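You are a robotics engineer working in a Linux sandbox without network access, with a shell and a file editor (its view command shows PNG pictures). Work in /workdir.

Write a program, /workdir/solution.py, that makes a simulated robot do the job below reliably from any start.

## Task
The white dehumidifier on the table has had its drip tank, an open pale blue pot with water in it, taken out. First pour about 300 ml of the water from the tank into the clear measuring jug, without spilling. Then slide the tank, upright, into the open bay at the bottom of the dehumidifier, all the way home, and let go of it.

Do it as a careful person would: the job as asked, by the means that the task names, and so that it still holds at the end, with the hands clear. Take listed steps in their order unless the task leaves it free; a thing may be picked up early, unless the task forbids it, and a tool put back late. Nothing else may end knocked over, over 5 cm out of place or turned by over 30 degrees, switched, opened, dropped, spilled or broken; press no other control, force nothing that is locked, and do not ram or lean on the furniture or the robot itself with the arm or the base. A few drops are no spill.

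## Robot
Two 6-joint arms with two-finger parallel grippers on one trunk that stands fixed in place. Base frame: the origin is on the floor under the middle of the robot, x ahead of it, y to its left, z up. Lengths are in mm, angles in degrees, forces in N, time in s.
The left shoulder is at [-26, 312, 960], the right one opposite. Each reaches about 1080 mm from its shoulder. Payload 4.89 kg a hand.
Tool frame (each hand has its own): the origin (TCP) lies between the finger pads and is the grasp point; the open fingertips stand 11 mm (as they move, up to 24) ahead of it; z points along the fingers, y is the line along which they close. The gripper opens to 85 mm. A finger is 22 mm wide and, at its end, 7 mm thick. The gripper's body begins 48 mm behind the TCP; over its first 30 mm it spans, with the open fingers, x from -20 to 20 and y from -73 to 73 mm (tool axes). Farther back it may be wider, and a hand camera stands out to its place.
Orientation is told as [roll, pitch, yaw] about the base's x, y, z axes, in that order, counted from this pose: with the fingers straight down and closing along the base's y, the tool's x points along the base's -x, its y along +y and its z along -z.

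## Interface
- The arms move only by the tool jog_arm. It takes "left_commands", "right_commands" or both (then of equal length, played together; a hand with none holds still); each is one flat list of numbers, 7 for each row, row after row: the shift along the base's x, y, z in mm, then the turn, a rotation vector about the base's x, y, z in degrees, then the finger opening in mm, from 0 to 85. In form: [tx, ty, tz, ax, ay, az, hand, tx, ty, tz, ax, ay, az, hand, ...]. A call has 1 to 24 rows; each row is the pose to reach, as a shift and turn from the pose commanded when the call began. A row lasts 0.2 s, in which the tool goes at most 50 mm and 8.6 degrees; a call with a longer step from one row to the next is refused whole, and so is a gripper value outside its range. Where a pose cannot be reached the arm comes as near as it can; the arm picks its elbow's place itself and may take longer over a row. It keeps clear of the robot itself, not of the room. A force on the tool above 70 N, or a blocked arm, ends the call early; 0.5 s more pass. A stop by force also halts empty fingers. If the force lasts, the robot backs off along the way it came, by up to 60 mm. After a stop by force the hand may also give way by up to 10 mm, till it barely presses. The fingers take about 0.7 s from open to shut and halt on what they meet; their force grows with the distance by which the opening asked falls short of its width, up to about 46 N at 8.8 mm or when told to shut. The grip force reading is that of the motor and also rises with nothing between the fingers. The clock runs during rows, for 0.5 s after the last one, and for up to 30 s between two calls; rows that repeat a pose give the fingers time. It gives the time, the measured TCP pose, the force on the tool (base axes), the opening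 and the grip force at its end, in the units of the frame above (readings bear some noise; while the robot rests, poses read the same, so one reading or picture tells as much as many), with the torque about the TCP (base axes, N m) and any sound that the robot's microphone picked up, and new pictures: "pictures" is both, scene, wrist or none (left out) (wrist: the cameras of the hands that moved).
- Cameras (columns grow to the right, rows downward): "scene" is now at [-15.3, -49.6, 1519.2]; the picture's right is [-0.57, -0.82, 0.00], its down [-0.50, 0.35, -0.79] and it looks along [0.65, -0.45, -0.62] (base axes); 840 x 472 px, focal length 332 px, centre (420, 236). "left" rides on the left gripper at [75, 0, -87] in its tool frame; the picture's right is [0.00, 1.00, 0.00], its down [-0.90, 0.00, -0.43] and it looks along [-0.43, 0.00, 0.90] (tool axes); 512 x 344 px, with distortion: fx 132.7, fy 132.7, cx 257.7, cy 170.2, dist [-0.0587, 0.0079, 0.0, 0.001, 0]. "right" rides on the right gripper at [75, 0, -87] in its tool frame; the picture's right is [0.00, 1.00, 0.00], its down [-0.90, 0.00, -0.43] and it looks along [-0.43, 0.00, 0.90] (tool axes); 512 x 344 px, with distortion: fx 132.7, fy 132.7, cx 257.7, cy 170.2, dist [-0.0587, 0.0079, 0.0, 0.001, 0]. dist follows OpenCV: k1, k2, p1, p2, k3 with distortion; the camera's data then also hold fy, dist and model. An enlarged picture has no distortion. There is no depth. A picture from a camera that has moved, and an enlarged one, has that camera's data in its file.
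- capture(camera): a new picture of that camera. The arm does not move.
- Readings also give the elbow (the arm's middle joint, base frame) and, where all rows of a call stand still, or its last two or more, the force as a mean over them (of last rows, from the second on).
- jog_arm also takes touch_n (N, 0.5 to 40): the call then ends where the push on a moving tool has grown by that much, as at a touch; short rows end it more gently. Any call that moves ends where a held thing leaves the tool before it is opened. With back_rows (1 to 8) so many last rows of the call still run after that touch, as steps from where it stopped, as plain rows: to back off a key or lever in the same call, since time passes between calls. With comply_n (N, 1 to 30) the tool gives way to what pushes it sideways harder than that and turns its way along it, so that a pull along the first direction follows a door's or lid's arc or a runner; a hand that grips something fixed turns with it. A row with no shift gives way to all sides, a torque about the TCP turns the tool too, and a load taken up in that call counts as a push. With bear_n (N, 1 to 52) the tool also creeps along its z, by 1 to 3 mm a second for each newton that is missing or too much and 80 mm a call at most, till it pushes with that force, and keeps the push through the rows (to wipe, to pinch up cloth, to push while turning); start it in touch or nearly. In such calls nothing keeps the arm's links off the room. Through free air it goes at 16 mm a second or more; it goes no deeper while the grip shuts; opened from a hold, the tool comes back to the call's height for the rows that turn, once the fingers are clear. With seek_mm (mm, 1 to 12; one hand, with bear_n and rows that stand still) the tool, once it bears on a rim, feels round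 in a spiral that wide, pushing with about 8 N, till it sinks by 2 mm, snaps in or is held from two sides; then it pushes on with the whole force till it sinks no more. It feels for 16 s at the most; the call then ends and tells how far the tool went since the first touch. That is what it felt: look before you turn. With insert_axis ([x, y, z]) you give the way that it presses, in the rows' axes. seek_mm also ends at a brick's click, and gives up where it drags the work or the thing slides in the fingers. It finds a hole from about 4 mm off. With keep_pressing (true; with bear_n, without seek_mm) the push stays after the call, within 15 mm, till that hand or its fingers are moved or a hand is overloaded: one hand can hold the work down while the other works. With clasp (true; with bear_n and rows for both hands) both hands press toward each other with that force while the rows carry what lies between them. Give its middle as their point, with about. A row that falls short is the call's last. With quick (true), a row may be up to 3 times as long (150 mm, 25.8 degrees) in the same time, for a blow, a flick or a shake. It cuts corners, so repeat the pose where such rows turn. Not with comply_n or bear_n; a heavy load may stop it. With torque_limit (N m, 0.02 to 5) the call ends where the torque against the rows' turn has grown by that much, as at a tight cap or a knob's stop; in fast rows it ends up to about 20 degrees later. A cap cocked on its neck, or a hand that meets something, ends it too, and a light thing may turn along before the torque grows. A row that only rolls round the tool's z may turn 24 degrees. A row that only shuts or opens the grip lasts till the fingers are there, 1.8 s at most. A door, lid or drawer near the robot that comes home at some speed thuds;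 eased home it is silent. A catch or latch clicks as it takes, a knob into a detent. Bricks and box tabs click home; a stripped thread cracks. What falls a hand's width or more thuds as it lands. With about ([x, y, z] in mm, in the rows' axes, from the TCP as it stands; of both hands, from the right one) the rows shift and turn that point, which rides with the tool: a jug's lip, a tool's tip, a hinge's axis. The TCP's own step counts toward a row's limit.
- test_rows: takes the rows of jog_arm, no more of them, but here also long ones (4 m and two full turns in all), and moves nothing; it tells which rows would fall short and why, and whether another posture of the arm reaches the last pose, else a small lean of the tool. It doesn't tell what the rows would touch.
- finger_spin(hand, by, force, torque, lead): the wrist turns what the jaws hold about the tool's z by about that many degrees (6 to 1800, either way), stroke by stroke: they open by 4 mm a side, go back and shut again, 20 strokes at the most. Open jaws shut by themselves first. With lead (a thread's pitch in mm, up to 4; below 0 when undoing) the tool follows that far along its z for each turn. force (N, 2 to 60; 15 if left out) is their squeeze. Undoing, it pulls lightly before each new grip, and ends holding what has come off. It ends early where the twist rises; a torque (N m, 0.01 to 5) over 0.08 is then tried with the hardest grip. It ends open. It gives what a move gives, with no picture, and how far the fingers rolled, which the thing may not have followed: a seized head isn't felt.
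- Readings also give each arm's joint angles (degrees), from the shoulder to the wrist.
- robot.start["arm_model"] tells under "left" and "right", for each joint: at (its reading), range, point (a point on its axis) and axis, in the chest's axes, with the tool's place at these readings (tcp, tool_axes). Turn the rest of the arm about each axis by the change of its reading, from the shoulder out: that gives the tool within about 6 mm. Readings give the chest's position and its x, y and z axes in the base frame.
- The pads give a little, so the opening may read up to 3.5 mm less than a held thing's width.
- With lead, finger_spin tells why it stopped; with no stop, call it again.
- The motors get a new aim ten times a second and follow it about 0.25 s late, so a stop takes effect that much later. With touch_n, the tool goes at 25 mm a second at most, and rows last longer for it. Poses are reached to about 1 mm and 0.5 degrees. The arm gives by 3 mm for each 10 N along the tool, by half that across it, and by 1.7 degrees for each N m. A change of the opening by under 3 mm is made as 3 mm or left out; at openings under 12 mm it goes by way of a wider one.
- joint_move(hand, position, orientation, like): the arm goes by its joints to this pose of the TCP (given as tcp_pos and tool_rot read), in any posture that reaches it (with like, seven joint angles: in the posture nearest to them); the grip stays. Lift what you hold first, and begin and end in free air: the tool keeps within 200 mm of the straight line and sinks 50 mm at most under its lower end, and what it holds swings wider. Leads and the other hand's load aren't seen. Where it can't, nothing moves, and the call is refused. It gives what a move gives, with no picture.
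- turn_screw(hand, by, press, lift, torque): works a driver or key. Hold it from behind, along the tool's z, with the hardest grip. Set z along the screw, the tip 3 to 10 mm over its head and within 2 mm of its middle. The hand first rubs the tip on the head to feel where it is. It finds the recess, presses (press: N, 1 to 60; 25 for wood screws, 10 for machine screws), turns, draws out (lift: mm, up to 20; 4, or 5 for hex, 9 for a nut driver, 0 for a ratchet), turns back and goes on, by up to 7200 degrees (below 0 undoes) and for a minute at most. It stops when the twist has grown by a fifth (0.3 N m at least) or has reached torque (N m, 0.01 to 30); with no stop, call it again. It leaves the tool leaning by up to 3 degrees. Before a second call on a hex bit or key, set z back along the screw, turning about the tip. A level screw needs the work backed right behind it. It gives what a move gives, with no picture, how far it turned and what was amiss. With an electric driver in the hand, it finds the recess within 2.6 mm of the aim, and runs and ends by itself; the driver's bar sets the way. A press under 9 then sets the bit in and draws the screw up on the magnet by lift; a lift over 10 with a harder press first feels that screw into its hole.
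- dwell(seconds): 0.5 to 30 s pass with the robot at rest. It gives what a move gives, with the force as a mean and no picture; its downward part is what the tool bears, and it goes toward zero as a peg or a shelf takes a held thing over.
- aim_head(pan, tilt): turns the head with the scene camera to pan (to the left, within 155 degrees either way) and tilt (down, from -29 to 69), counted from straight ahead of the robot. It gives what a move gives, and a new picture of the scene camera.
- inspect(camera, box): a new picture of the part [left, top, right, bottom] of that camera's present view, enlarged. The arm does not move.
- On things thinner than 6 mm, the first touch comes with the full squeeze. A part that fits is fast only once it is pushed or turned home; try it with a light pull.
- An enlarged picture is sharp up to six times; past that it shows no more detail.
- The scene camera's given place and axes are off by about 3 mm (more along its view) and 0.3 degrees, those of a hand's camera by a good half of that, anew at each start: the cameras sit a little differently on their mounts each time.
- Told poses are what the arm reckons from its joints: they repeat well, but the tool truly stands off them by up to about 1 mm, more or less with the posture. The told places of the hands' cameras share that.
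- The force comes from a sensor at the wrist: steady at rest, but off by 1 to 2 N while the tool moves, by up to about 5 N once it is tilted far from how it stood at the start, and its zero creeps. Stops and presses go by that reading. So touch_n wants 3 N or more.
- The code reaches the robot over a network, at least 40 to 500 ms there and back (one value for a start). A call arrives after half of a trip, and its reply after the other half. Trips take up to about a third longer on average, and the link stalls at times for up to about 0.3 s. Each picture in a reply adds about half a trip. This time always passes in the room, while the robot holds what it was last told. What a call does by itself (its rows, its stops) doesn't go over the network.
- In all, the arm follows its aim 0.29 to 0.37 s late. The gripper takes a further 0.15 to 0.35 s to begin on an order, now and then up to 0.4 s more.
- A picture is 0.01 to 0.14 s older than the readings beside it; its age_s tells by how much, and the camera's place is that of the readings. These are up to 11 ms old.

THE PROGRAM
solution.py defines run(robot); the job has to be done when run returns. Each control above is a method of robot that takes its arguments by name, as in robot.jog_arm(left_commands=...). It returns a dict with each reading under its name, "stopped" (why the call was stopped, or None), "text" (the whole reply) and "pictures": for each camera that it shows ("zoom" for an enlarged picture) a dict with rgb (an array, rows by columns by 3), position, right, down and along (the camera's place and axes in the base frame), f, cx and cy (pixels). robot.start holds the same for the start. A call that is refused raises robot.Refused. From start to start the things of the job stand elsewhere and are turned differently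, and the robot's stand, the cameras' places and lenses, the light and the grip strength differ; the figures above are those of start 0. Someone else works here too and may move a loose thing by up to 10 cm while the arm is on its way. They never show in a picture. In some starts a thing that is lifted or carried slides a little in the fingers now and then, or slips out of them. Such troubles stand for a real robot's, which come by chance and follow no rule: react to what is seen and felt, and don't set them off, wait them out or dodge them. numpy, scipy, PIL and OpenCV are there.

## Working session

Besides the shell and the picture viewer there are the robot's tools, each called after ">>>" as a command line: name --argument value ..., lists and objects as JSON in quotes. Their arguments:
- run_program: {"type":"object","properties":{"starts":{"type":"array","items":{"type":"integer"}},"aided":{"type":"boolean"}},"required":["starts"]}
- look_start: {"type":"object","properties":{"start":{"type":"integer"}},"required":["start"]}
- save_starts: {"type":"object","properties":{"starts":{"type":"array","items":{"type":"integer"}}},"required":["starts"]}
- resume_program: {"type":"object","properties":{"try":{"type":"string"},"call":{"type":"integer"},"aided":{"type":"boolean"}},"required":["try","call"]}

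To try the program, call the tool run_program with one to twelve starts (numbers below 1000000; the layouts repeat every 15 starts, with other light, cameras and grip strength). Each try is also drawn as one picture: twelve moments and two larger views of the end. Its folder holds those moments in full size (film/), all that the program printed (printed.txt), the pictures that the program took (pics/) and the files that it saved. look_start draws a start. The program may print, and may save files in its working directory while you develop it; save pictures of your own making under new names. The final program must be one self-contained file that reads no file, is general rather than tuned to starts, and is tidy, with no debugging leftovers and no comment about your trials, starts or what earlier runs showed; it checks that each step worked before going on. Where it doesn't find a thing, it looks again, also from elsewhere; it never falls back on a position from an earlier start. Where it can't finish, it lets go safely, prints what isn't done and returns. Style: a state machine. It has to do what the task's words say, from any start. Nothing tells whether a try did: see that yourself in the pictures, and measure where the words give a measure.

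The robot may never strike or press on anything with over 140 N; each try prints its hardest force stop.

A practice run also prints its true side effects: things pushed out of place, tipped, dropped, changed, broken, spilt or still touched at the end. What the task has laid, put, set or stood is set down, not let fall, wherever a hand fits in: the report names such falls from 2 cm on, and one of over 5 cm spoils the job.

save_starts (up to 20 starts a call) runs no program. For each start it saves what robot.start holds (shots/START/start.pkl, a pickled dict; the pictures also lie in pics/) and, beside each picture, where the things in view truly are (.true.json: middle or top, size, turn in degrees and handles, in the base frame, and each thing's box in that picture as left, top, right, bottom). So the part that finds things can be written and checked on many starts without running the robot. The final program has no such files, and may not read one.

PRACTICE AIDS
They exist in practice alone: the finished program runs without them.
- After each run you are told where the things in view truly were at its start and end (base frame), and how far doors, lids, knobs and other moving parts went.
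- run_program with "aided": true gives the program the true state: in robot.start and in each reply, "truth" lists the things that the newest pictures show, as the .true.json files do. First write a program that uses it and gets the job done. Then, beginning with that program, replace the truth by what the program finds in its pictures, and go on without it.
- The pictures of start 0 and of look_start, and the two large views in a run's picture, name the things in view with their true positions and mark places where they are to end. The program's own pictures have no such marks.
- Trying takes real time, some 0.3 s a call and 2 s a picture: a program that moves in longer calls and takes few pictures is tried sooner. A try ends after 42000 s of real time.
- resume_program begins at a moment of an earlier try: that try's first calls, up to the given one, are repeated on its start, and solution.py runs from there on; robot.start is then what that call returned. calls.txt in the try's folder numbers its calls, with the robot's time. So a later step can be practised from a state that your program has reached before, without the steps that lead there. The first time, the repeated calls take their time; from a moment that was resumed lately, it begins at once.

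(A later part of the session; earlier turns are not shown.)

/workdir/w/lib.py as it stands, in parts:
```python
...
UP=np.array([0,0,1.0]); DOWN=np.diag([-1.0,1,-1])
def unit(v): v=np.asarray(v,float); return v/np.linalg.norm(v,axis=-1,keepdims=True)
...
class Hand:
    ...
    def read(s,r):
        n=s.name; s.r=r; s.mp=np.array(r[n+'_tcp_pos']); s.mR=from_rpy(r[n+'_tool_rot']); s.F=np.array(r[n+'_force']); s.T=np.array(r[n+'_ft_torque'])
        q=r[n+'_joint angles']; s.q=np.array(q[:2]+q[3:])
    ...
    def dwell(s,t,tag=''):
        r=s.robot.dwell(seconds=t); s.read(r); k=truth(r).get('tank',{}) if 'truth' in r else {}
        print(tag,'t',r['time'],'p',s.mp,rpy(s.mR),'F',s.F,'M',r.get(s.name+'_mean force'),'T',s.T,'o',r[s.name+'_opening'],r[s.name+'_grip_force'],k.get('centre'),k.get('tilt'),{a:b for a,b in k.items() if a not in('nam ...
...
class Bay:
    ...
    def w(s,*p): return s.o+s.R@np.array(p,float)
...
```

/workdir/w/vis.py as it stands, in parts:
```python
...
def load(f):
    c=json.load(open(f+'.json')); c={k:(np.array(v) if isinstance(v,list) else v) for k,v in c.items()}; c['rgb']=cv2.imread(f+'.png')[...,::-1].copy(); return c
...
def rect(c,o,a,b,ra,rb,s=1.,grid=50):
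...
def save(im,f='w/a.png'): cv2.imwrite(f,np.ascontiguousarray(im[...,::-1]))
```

View /workdir/w/a.png

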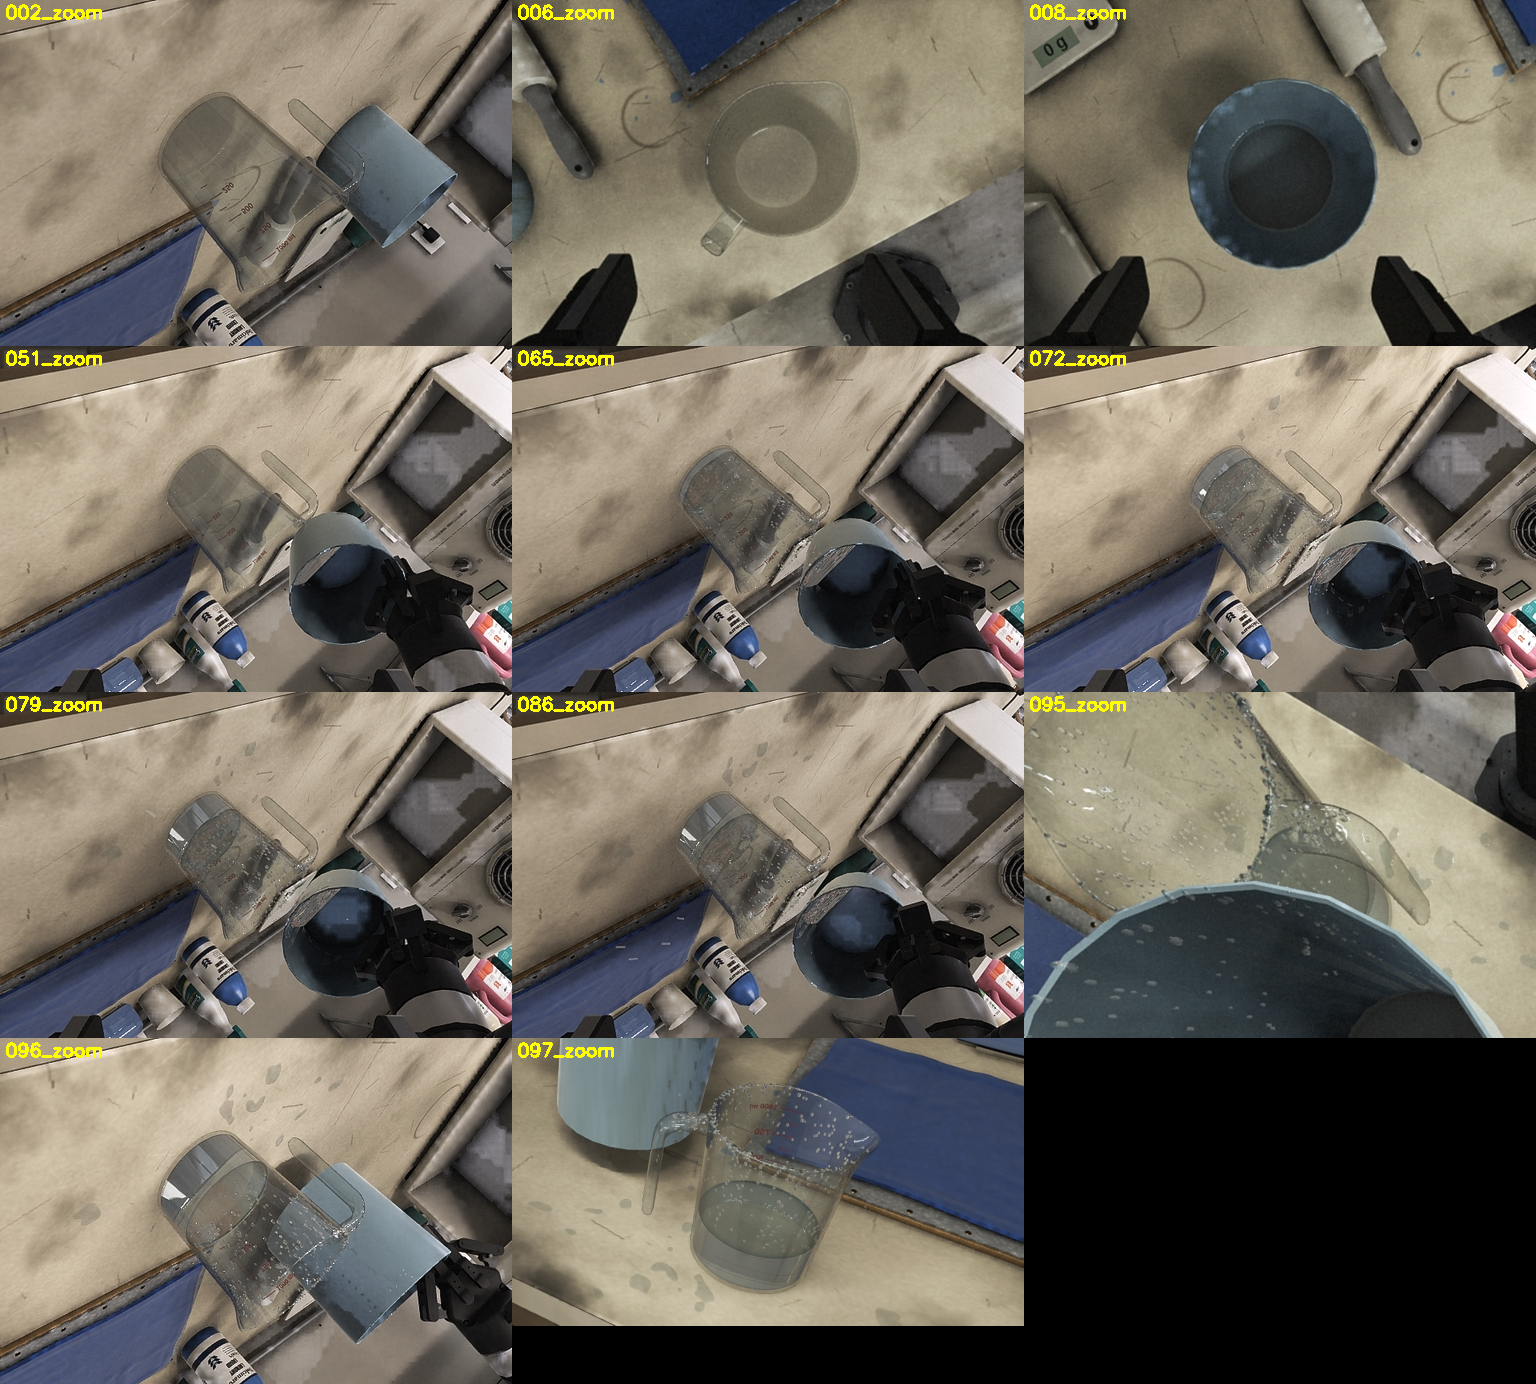

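```bash
cd /workdir; python3 - <<'E'
import cv2,numpy as np
p='keep/013/'
top=[cv2.resize(cv2.imread(p+f+'_zoom.png')[60:300,130:386],None,fx=2,fy=2,interpolation=cv2.INTER_CUBIC) for f in('058','065','079')]
mid=[cv2.imread(p+f+'_left.png') for f in('012','025','030','059','073','090')]
cv2.imwrite('w/a.png',np.vstack([np.hstack(top),np.hstack(mid[:3]),np.hstack(mid[3:])]))
E
sed 's/ p \[[^]]*\] \[[^]]*\]//; s/ F \[[^]]*\]//; s/ T .*//' runs/013_start11/printed.txt | sed -n 4,42p | awk '{printf "%s | ", $0} NR%4==0{print ""}'
```

```text
above t 18.4 M [0.33, 0.2, -0.38] | shut t 24.6 M [-0.86, -0.59, 0.41] | lift t 29.8 M [0.38, 0.3, -6.62] | near t 40.9 M [1.19, 0.9, -5.33] | 
54 t 52.2 M [-1.34, -1.06, -7.52] | 57 t 56.4 M [-1.16, -0.69, -7.85] | 57 t 57.7 M [-1.13, -0.63, -7.85] | 57 t 59.1 M [-1.13, -0.62, -7.87] | 
57 t 60.5 M [-1.12, -0.62, -7.88] | 60 t 64.5 M [-1.15, -0.86, -7.87] | 60 t 65.8 M [-1.17, -0.89, -7.89] | 60 t 67.2 M [-1.14, -0.92, -7.86] | 
60 t 68.6 M [-1.17, -0.87, -7.85] | 63 t 72.5 M [-0.89, -1.06, -7.57] | 63 t 73.9 M [-0.88, -1.05, -7.56] | 63 t 75.3 M [-0.88, -1.01, -7.58] | 
63 t 76.7 M [-0.85, -1.05, -7.58] | 66 t 80.8 M [-1.57, -1.44, -8.15] | 66 t 82.3 M [-1.54, -1.44, -8.13] | 66 t 83.8 M [-1.54, -1.46, -8.15] | 
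66 t 85.2 M [-1.5, -1.45, -8.17] | 69 t 89.4 M [-1.19, -1.57, -8.2] | 69 t 90.8 M [-1.16, -1.61, -8.04] | 69 t 92.1 M [-1.18, -1.6, -7.98] | 
69 t 93.5 M [-1.23, -1.59, -7.95] | 72 t 97.6 M [-1.29, -1.2, -6.87] | 72 t 99.0 M [-1.28, -1.19, -6.76] | 72 t 100.3 M [-1.28, -1.19, -6.69] | 
72 t 101.7 M [-1.29, -1.19, -6.65] | 75 t 105.5 M [-1.29, -1.72, -6.81] | 75 t 106.9 M [-1.28, -1.73, -6.68] | 75 t 108.3 M [-1.27, -1.68, -6.55] | 
75 t 109.7 M [-1.29, -1.72, -6.5] | 78 t 113.6 M [-1.11, -1.76, -5.73] | 78 t 115.0 M [-1.15, -1.76, -5.56] | 78 t 116.5 M [-1.15, -1.76, -5.49] | 
78 t 117.9 M [-1.17, -1.75, -5.47] | 54 t 124.8 M [-1.2, -1.09, -4.75] | 0 t 133.2 M [0.57, 1.09, -2.57] | 
```

View /workdir/w/a.png

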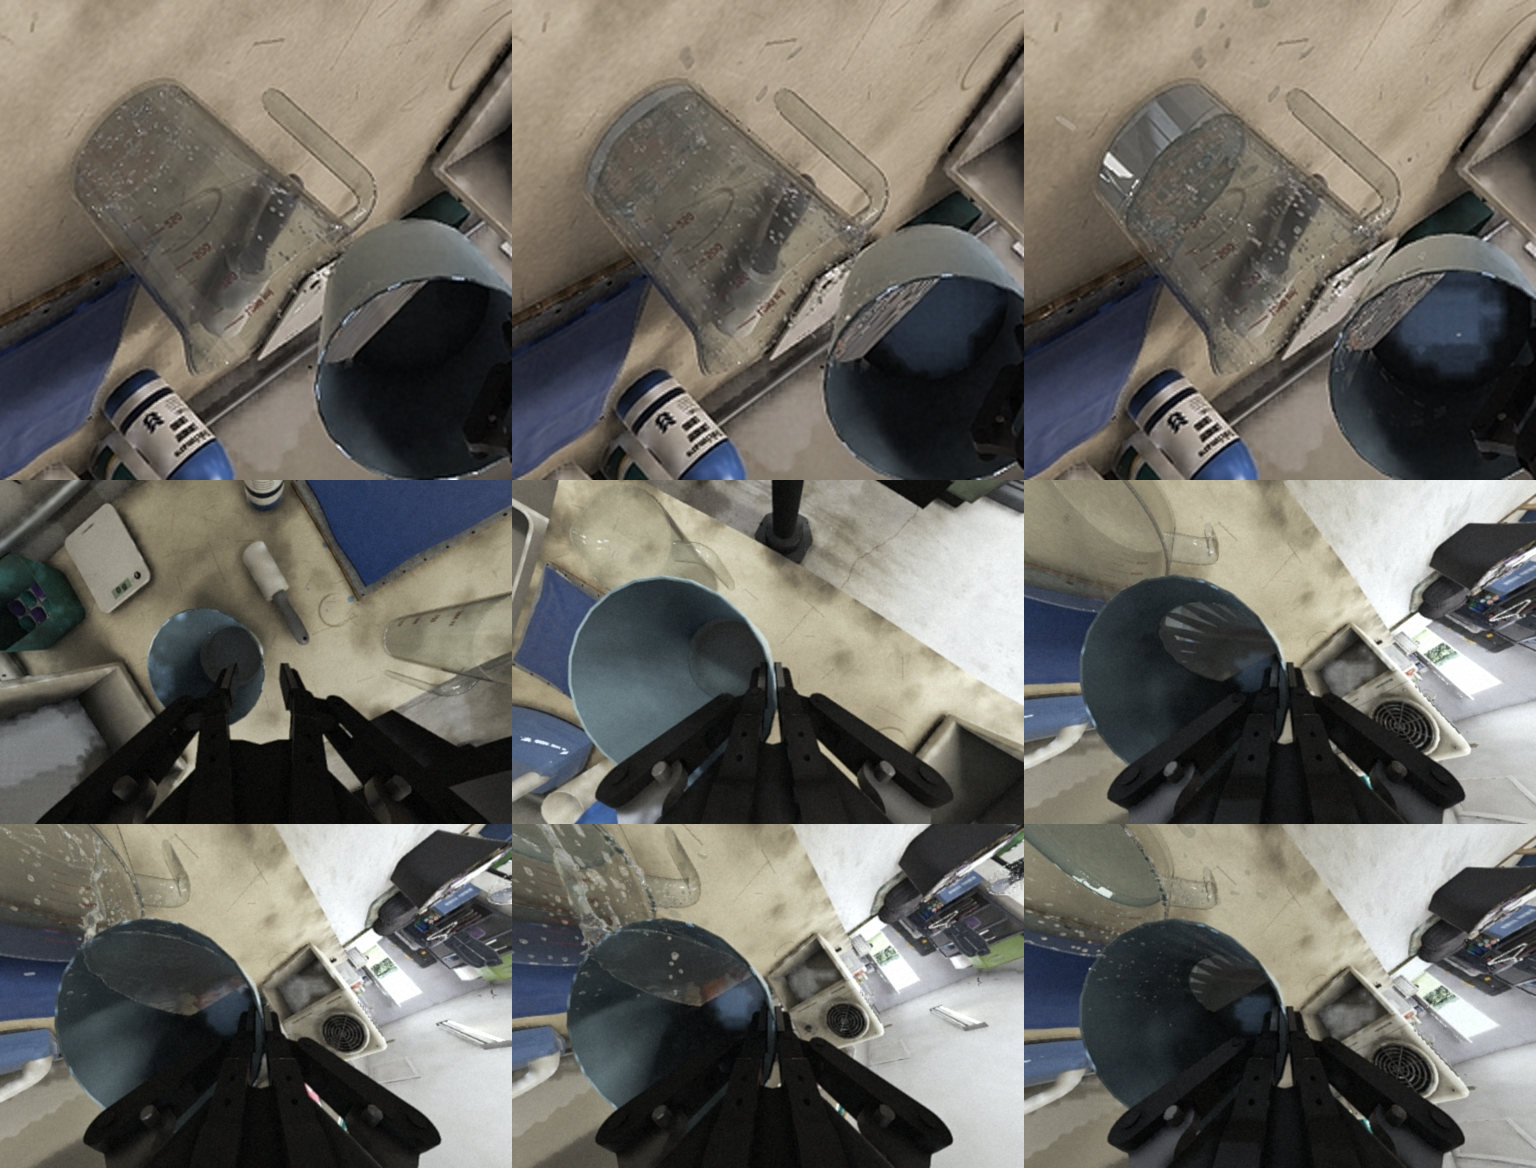

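```bash
cd /workdir; cat > w/t.py <<'E'
exec(open('w/lib.py').read());exec(open('w/vis.py').read())
d='keep/013/'; X=np.array([1.,0,0]);Y=np.array([0,1.,0])
a=[rect(load(d+'006_zoom'),np.array([721,170,z]),X,Y,(-110,110),(-110,110),.42,grid=20) for z in(1025,884)]
a.append(rect(load(d+'008_zoom'),np.array([884,510,1040]),X,Y,(-110,110),(-110,110),.42,grid=20))
b=[]
for f in ('002_zoom','096_zoom','097_zoom'):
    c=load(d+f); j=np.array([721,170,0.]); e=unit((j-c['position'])*[1,1,0]); print(c['position'],c['f'])
    b.append(rect(c,j,np.cross(e,UP),UP,(-110,110),(840,1060),.42,grid=20))
save(np.vstack([np.hstack(a),np.hstack(b)]))
E
python3 w/t.py
cat > solution.py <<'E'
def run(robot):
    for k in range(16):
        r=robot.dwell(seconds=20); print(r['time'],r['left_mean force'],r['right_mean force'])
E
```

```text
[ 380.2 -148.5 1130.2] 512.9
[ 380.1 -148.3 1130.2] 512.9
[ -14.8   50.9 1522.2] 1672.5
```

View /workdir/w/a.png

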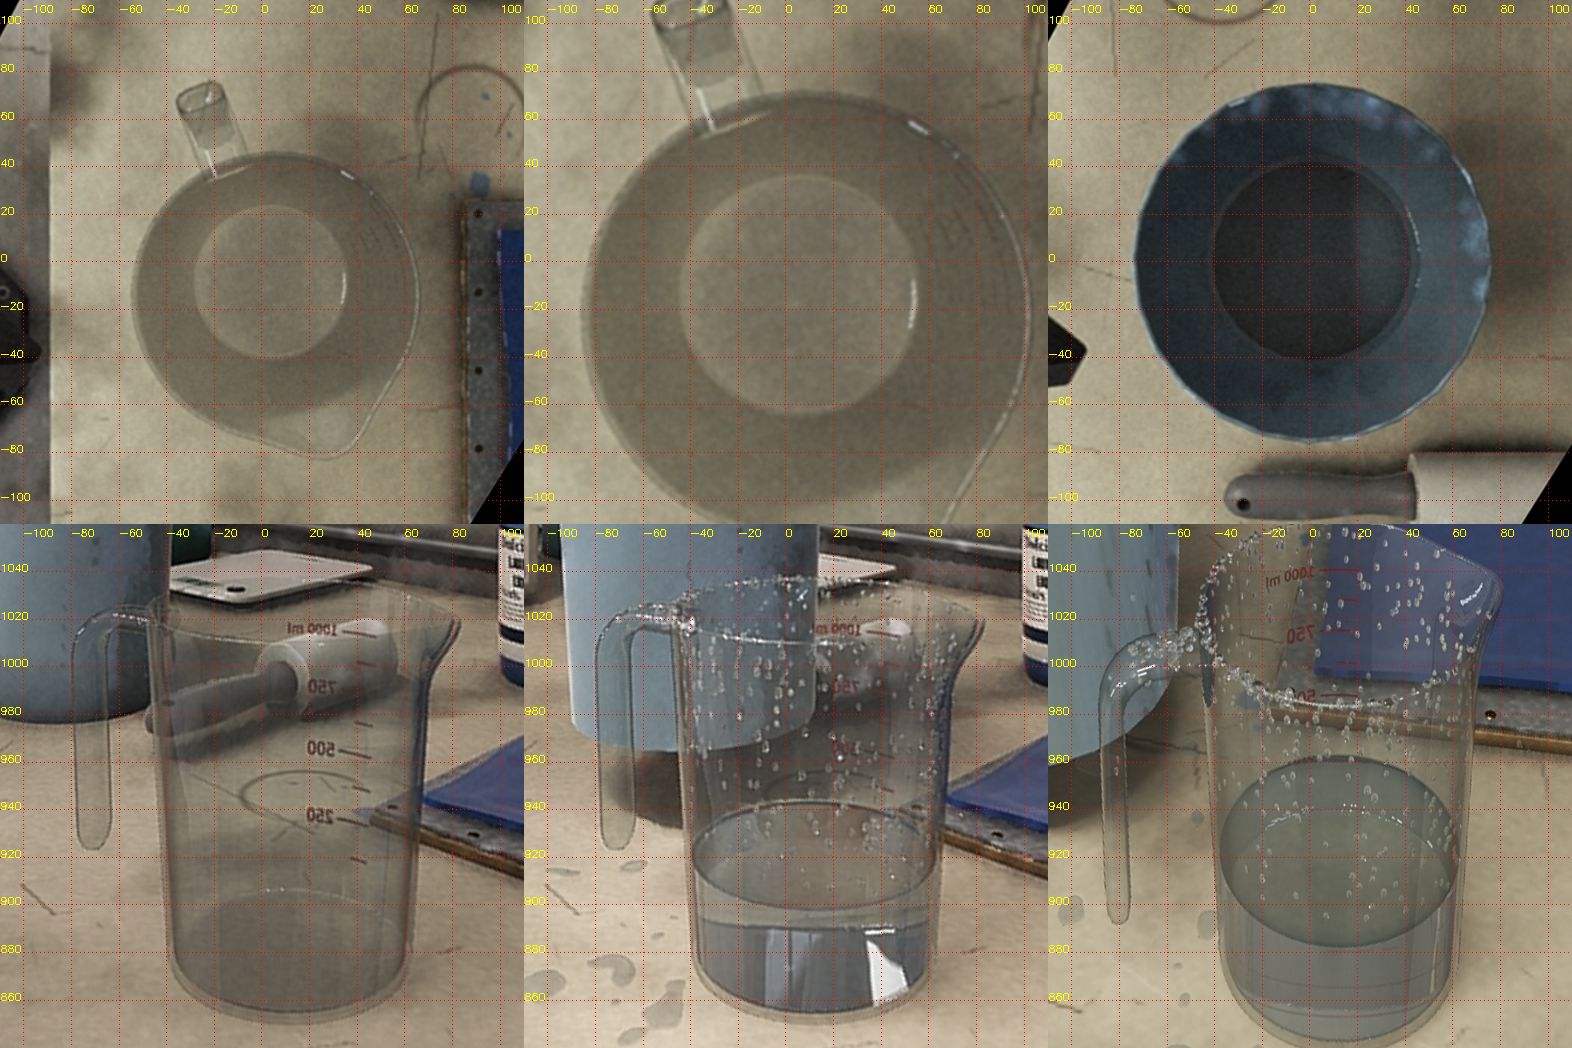

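>>> run_program --starts '[11,0,1]' --aided true

```text
start 11: the program ran to its end; ended at 334 s after 16 calls; force stops 0; side effects: none; picture: runs/014_start11/film.png
truly, at the start (base frame, mm): dehumidifier tank middle [884.0, 510.0, 960.0], turned 14.0 degrees; measuring jug middle [721.0, 170.0, 952.0], turned 111.0 degrees; dehumidifier bay top [850.0, 865.0, 910.0], turned 0.0 degrees
truly, at the end (base frame, mm): dehumidifier tank middle [884.0, 510.0, 960.0], turned 14.0 degrees; measuring jug middle [721.0, 170.0, 952.0], turned 111.0 degrees; dehumidifier bay top [850.0, 865.0, 910.0], turned 0.0 degrees
20.7 [0.06, 0.16, 0.03] [0.02, -0.05, 0.06]
41.6 [0.14, 0.21, 0.0] [0.01, -0.1, 0.11]
62.5 [0.15, 0.26, -0.04] [0.03, -0.11, 0.08]
83.4 [0.2, 0.24, -0.1] [-0.01, -0.06, 0.06]
104.2 [0.22, 0.25, -0.2] [-0.08, -0.03, 0.07]
125.1 [0.19, 0.3, -0.18] [-0.11, -0.05, 0.05]
146.0 [0.23, 0.37, -0.16] [-0.1, -0.07, 0.04]
166.8 [0.23, 0.43, -0.14] [-0.08, -0.08, 0.03]
187.7 [0.17, 0.42, -0.15] [-0.05, -0.12, 0.01]
208.7 [0.16, 0.5, -0.1] [-0.06, -0.15, 0.0]
229.6 [0.17, 0.52, -0.13] [-0.02, -0.16, -0.04]
250.5 [0.2, 0.56, -0.12] [-0.01, -0.14, -0.02]
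271.4 [0.21, 0.56, -0.16] [0.04, -0.1, 0.0]
292.3 [0.21, 0.53, -0.23] [0.09, -0.05, -0.04]
313.2 [0.2, 0.5, -0.21] [0.06, 0.0, -0.08]
334.1 [0.23, 0.46, -0.16] [0.06, -0.02, -0.1]

start 0: the program ran to its end; ended at 333 s after 16 calls; force stops 0; side effects: none; picture: runs/014_start0/film.png
truly, at the start (base frame, mm): dehumidifier tank middle [977.0, -317.0, 960.0], turned -38.0 degrees; measuring jug middle [490.0, -458.0, 952.0], turned 89.0 degrees; dehumidifier bay top [1071.0, -130.0, 910.0], turned -45.0 degrees
truly, at the end (base frame, mm): dehumidifier tank middle [977.0, -317.0, 960.0], turned -38.0 degrees; measuring jug middle [490.0, -458.0, 952.0], turned 89.0 degrees; dehumidifier bay top [1071.0, -130.0, 910.0], turned -45.0 degrees
20.7 [0.02, 0.0, 0.01] [0.06, 0.07, -0.01]
41.5 [0.15, -0.01, 0.03] [0.08, 0.08, -0.05]
62.3 [0.13, -0.06, 0.09] [0.08, 0.09, -0.03]
83.2 [0.1, -0.05, 0.11] [0.04, 0.17, -0.06]
104.0 [0.04, -0.03, 0.11] [0.04, 0.27, -0.05]
124.8 [0.05, -0.03, 0.1] [0.0, 0.34, -0.07]
145.6 [0.07, -0.07, 0.06] [0.0, 0.34, -0.03]
166.4 [-0.01, -0.07, 0.09] [0.04, 0.31, -0.07]
187.2 [-0.06, -0.01, 0.11] [-0.01, 0.32, -0.1]
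208.1 [-0.1, -0.01, 0.03] [0.02, 0.29, -0.1]
228.9 [-0.07, 0.03, -0.09] [0.0, 0.31, -0.1]
249.7 [-0.06, 0.02, -0.07] [-0.04, 0.36, -0.14]
270.5 [-0.07, 0.04, -0.11] [-0.07, 0.4, -0.04]
291.3 [-0.05, 0.1, -0.03] [-0.02, 0.46, -0.01]
312.2 [-0.03, 0.05, 0.02] [-0.02, 0.54, 0.1]
333.0 [0.0, 0.04, 0.0] [-0.08, 0.56, 0.09]

start 1: the program ran to its end; ended at 329 s after 16 calls; force stops 0; side effects: none; picture: runs/014_start1/film.png
truly, at the start (base frame, mm): dehumidifier tank middle [760.0, -368.0, 960.0], turned 51.0 degrees; measuring jug middle [404.0, -634.0, 952.0], turned 131.0 degrees; dehumidifier bay top [1071.0, -201.0, 910.0], turned -45.0 degrees
truly, at the end (base frame, mm): dehumidifier tank middle [760.0, -368.0, 960.0], turned 51.0 degrees; measuring jug middle [404.0, -634.0, 952.0], turned 131.0 degrees; dehumidifier bay top [1071.0, -201.0, 910.0], turned -45.0 degrees
20.6 [0.05, 0.2, 0.01] [-0.09, 0.05, 0.03]
41.1 [0.05, 0.22, -0.02] [-0.1, 0.03, 0.05]
61.7 [0.01, 0.25, -0.01] [-0.07, -0.06, 0.02]
82.3 [0.1, 0.19, -0.02] [-0.06, -0.1, 0.02]
102.9 [0.1, 0.15, -0.13] [-0.06, -0.06, 0.01]
123.5 [0.06, 0.22, -0.11] [-0.06, -0.05, -0.03]
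144.1 [0.03, 0.28, -0.12] [-0.04, -0.11, -0.06]
164.6 [0.01, 0.22, -0.08] [-0.02, -0.15, -0.06]
185.2 [0.05, 0.21, -0.09] [-0.03, -0.19, -0.1]
205.8 [0.08, 0.17, -0.03] [-0.08, -0.18, -0.11]
226.4 [0.14, 0.19, 0.01] [-0.08, -0.19, -0.07]
247.0 [0.2, 0.15, -0.02] [-0.04, -0.2, -0.05]
267.6 [0.25, 0.18, -0.03] [-0.02, -0.15, -0.02]
288.1 [0.28, 0.19, 0.01] [-0.07, -0.13, 0.03]
308.7 [0.28, 0.21, -0.05] [-0.13, -0.11, 0.07]
329.3 [0.26, 0.21, 0.0] [-0.16, -0.11, 0.09]
```

```bash
cd /workdir; cat > w/t.py <<'E'
exec(open('w/lib.py').read());exec(open('w/vis.py').read())
X=np.array([1.,0,0]);Y=np.array([0,1.,0])
a=[]
s=pickle.load(open('shots/10/start.pkl','rb')); c=s['pictures']['scene']
a.append(rect(c,np.array(s['right_tcp_pos']),-X,UP,(-110,130),(-40,320),.5,grid=20))
s=pickle.load(open('shots/3/start.pkl','rb')); c=s['pictures']['scene']
a.append(rect(c,np.array(s['left_tcp_pos']),-Y,UP,(-120,120),(-40,320),.5,grid=20))
c=load('keep/013/002_zoom'); j=np.array([884,510,0.]); e=unit((j-c['position'])*[1,1,0])
a.append(rect(c,j,np.cross(e,UP),UP,(-120,120),(780,1140),.5,grid=20))
top=np.hstack(a)
b=[]
for i,bay in((3,{'top':[1071,-272,910],'yaw':-45}),(13,{'top':[615,-850,910],'yaw':-90})):
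    B=Bay(bay); c=pickle.load(open(f'shots/{i}/start.pkl','rb'))['pictures']['scene']
    b.append(rect(c,B.w(0,300,0),B.u,UP,(-200,1240),(900,1700),2,grid=100))
save(np.vstack([top,np.hstack(b)]))
E
python3 w/t.py
```

```text
(no output)
```

View /workdir/w/a.png

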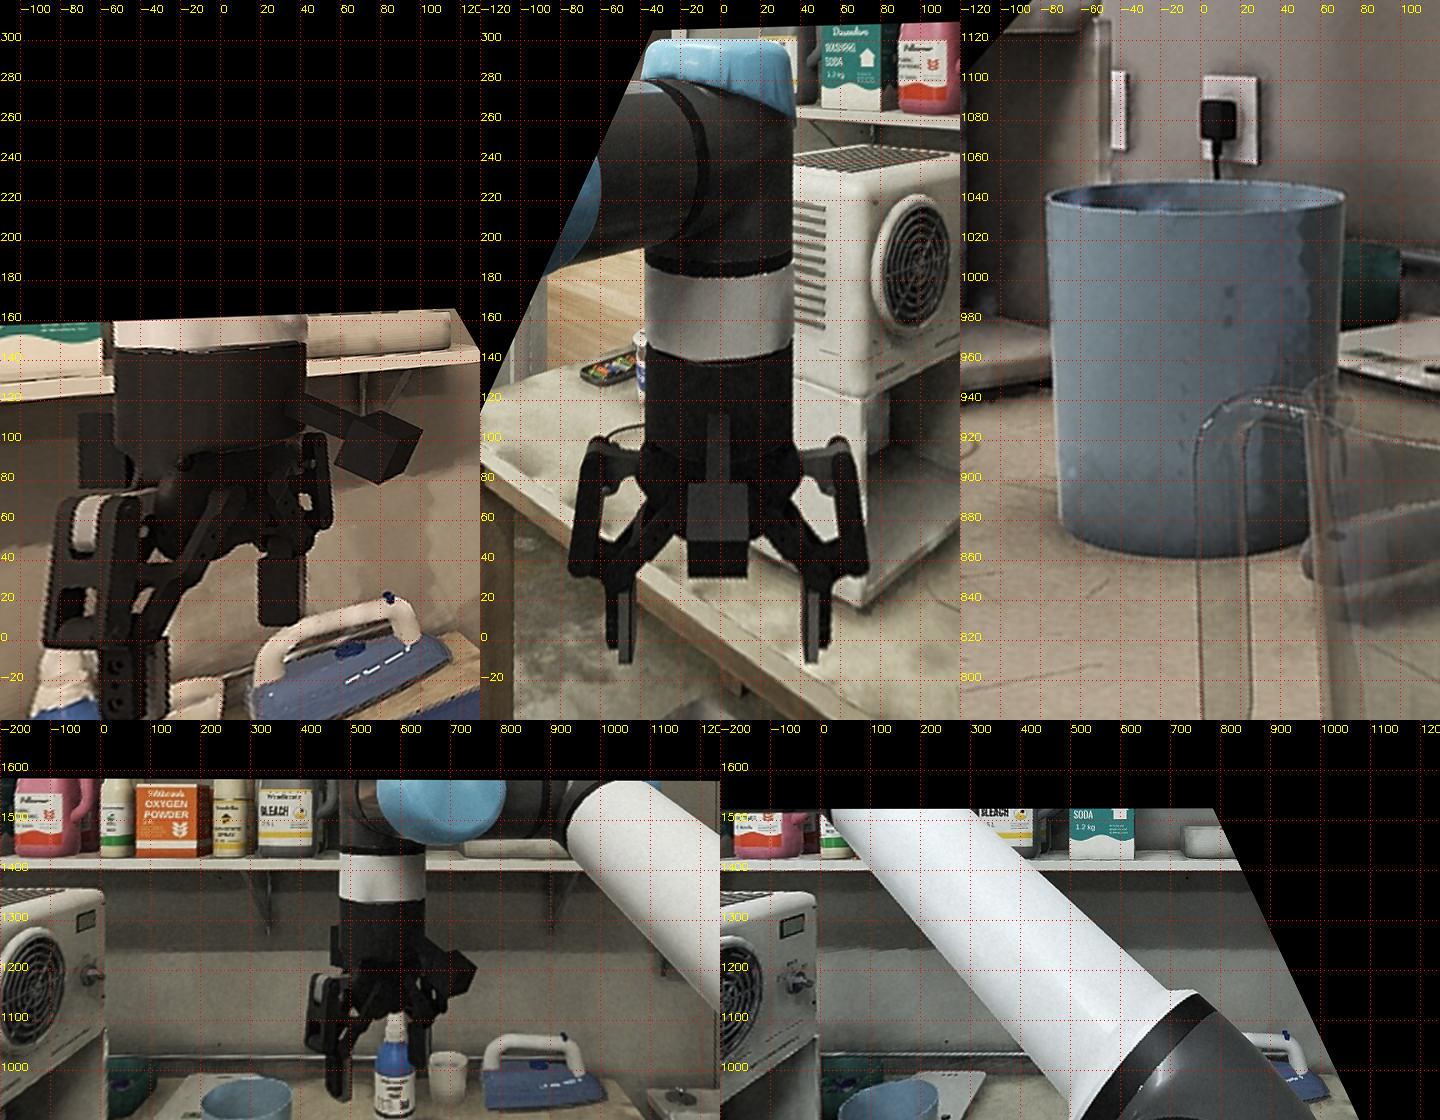

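```bash
cd /workdir; ls; ls w keep shots | head -80; cat w/lib.py
```

```text
keep
pics
runs
shots
solution.py
start0
w
keep:
013

shots:
0
1
10
11
12
13
14
15
16
17
18
19
2
20
21
22
23
24
25
26
27
28
29
3
39
4
42
43
44
5
54
6
7
8
9

w:
a.png
e1.py
e2.py
e3.py
e4.py
e5.py
k0.py
lay.py
lib.py
m0.png
m1.png
m2.png
m3.png
sheet.py
t.py
vis.py
import numpy as np, cv2, pickle
from scipy.spatial.transform import Rotation as Ro
np.set_printoptions(precision=2,suppress=True,linewidth=170)
UP=np.array([0,0,1.0]); DOWN=np.diag([-1.0,1,-1])
def unit(v): v=np.asarray(v,float); return v/np.linalg.norm(v,axis=-1,keepdims=True)
def rot(axis,deg): return Ro.from_rotvec(unit(axis)*np.radians(deg)).as_matrix()
def rv(R): return Ro.from_matrix(R).as_rotvec(degrees=True)
def rpy(R): return Ro.from_matrix(R@DOWN).as_euler('xyz',degrees=True)
def from_rpy(a): return Ro.from_euler('xyz',a,degrees=True).as_matrix()@DOWN
def frame(z,x):
    z=unit(z); x=unit(x-np.dot(x,z)*z); return np.stack([x,np.cross(z,x),z],1)
LIM=np.array([[-170,170],[-95,112],[2,164],[-66,273],[-170,170],[-175,175]],float)
def fk(s,q):
    R1=rot([0,0,1],s*q[0]); b=np.array([60,-420.*s,960])
    e=np.array([425*np.sin(np.radians(q[1])),7*s,425*np.cos(np.radians(q[1]))])
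    a=np.radians(q[1]+q[2]); w1=e+392*np.array([np.sin(a),0,np.cos(a)])
    w2=w1+[0,127*s,0]; Ra=rot([0,1,0],q[1]+q[2]-q[3]); w3=w2+100*Ra[:,0]
    R=R1@Ra@rot([1,0,0],-s*q[4])@rot([0,1,0],q[5])@np.array([[-1,0,0],[0,0,s],[0,s,0]])
    return b+R1@w3+242*R[:,2],R
def ik(s,p,R):
    out=[]; W=p-242*R[:,2]-[60,-420.*s,960]; rho=np.hypot(*W[:2])
    if rho<135: return out
    for sh in (1,-1):
        r=sh*np.sqrt(rho**2-134**2); phi=np.arctan2(W[1],W[0])-np.arctan2(134*s,r)
        M=rot([0,0,1],-np.degrees(phi))@R@np.array([[-1,0,0],[0,0,s],[0,s,0]]).T
        for wr in (1,-1):
            b=np.arccos(np.clip(M[1,1],-1,1))*wr; al=np.arctan2(wr*M[0,1],wr*M[2,1]); q6=np.arctan2(wr*M[1,0],-wr*M[1,2])
            x,z=r-100*np.cos(al),W[2]+100*np.sin(al); c=(x*x+z*z-425**2-392**2)/(2*425*392)
            if abs(c)>1: continue
            q3=np.arccos(c); q2=np.arctan2(x,z)-np.arctan2(392*np.sin(q3),425+392*c)
            q=np.degrees([s*phi,q2,q3,q2+q3-al,-s*b,q6]); mid=LIM.mean(1); q=(q-mid+180)%360-180+mid
            if np.all(q>=LIM[:,0])and np.all(q<=LIM[:,1]): out.append(q)
    return out
class Hand:
    def __init__(s,robot,name):
        s.robot=robot; s.name=name; s.s=1 if name=='right' else -1; s.open=85; s.read(robot.start); s.p,s.R=s.mp,s.mR
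        if s.r[name+'_opening']<60: s.open=0
    def read(s,r):
        n=s.name; s.r=r; s.mp=np.array(r[n+'_tcp_pos']); s.mR=from_rpy(r[n+'_tool_rot']); s.F=np.array(r[n+'_force']); s.T=np.array(r[n+'_ft_torque'])
        q=r[n+'_joint angles']; s.q=np.array(q[:2]+q[3:])
    def rows(s,poses,**kw):
        kw.setdefault('pictures','none')
        for i in range(0,len(poses),24):
            c=[]
            for p,R in poses[i:i+24]: c+=list(p-s.p)+list(rv(R@s.R.T))+[s.open]
            r=s.robot.jog_arm(**{s.name+'_commands':[float(x) for x in c]},**kw); s.read(r)
            s.p,s.R=s.mp,s.mR
            extra={k:v for k,v in r.items() if not k.startswith(('left_','right_','chest','head','truth','pictures','text','time','stopped')) and 'allow a turn' not in k}
            if extra: print('EXTRA',extra)
            if r['stopped']: print('STOP',r['stopped']); return r
        return r
    def line(s,p,R=None,mm=40,deg=7,hold=0,**kw):
        R=s.R if R is None else R; p=np.array(p,float); w=rv(R@s.R.T); n=int(max(1,np.ceil(np.linalg.norm(p-s.p)/mm),np.ceil(np.linalg.norm(w)/deg)))
        return s.rows([(s.p+(p-s.p)*k/n,Ro.from_rotvec(w*k/n,degrees=True).as_matrix()@s.R) for k in range(1,n+1)]+[(p,R)]*hold,**kw)
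    def joints(s,p,R):
        sol=ik(s.s,np.array(p,float),R); 
        sol=[q for q in sol if q[4]*s.q[4]>0] or sol
        q=min(sol,key=lambda q:np.abs(q-s.q).max()); q0=s.q; n=1
        while True:
            P=[fk(s.s,q0+(q-q0)*k/n) for k in range(n+1)]
            if all(np.linalg.norm(a[0]-b[0])<42 and np.linalg.norm(rv(a[1]@b[1].T))<7.5 for a,b in zip(P,P[1:])): break
            n+=1
        r=s.rows(P[1:]); print('joints',q,s.q,s.mp-p); return r
    def grip(s,o):
        s.open=o; return s.rows([(s.p,s.R)])
    def dwell(s,t,tag=''):
        r=s.robot.dwell(seconds=t); s.read(r); k=truth(r).get('tank',{}) if 'truth' in r else {}
        print(tag,'t',r['time'],'p',s.mp,rpy(s.mR),'F',s.F,'M',r.get(s.name+'_mean force'),'T',s.T,'o',r[s.name+'_opening'],r[s.name+'_grip_force'],k.get('centre'),k.get('tilt'),{a:b for a,b in k.items() if a not in('name','centre','size','yaw','tilt','foot_top_z','box')}); return r
    def zoom(s,target,z):
        cp=s.mp+s.mR@[75,0,-87]; d=np.array(target)-cp; t=s.mR.T@d
        x,y=t[1]/(t@[-.43,0,.9]),(t@[-.9,0,-.43])/(t@[-.43,0,.9]); r2=x*x+y*y; k=1-.0587*r2+.0079*r2*r2
        u,v=257.7+132.7*x*k,170.2+132.7*y*k; w,h=256/z,172/z
        u=np.clip(u,w,512-w);v=np.clip(v,h,344-h)
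        return s.robot.inspect(camera=s.name,box=[int(u-w),int(v-h),int(u+w),int(v+h)])['pictures']['zoom']
    def look(s,eye,target,pitch=10):
        d=unit(np.array(target,float)-eye); best=None
        for a in range(0,360,15):
            R=frame(d,np.array([.01,0,1]))@rot([0,0,1],a)@rot([0,1,0],pitch); p=eye-R@[75,0,-87]
            for q in ik(s.s,p,R):
                if 20<q[4]<160 and q[1]>-50:
                    c=np.abs(q-s.q).max()+.2*min(a,360-a)
                    if best is None or c<best[0]: best=(c,p,R)
        if best is None: print('no view',eye); return
        return s.joints(*best[1:])
def truth(r): return {t['name'].split()[-1]:t for t in r['truth']}
class Bay:
    def __init__(s,b):
        a=np.radians(b['yaw']); s.o=np.array(b['top'][:2]+[0.]); s.v=np.array([np.cos(a),np.sin(a),0]); s.u=np.array([np.sin(a),-np.cos(a),0]); s.R=np.stack([s.u,s.v,UP],1)
    def w(s,*p): return s.o+s.R@np.array(p,float)
    def l(s,p): return (np.array(p)-s.o)@s.R
def grasp(c,psi,tau,sig=1,depth=25,taper=4):
    t=rot(UP,psi)@[1,0,0]; n=sig*np.cross(t,UP); wdown=unit(-UP-n*np.tan(np.radians(taper))); a=np.radians(tau)
    R=frame(t*np.sin(a)+wdown*np.cos(a),t*np.cos(a)-wdown*np.sin(a))
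    return c+n*73+wdown*depth,R,t,n
def best(s,p,R):
    q=[q for q in ik(s,p,R) if q[4]>0 and q[1]>-60]
    return np.round(q[0]) if q else None
def pour_pose(j,az,th,Rj=60):
    d=rot(UP,az)@[1,0,0]; Q=j-Rj*d; K=rot(UP,az)@rot([0,1,0],th); w=np.radians(th+4); a=d*np.sin(w)+UP*np.cos(w); m=d*np.cos(w)-UP*np.sin(w)
    L=Q+np.interp(th,[0,50],[60,48])*a-np.interp(th,[0,50],[40,15])*m
    return L-75*K[:,0],K
```

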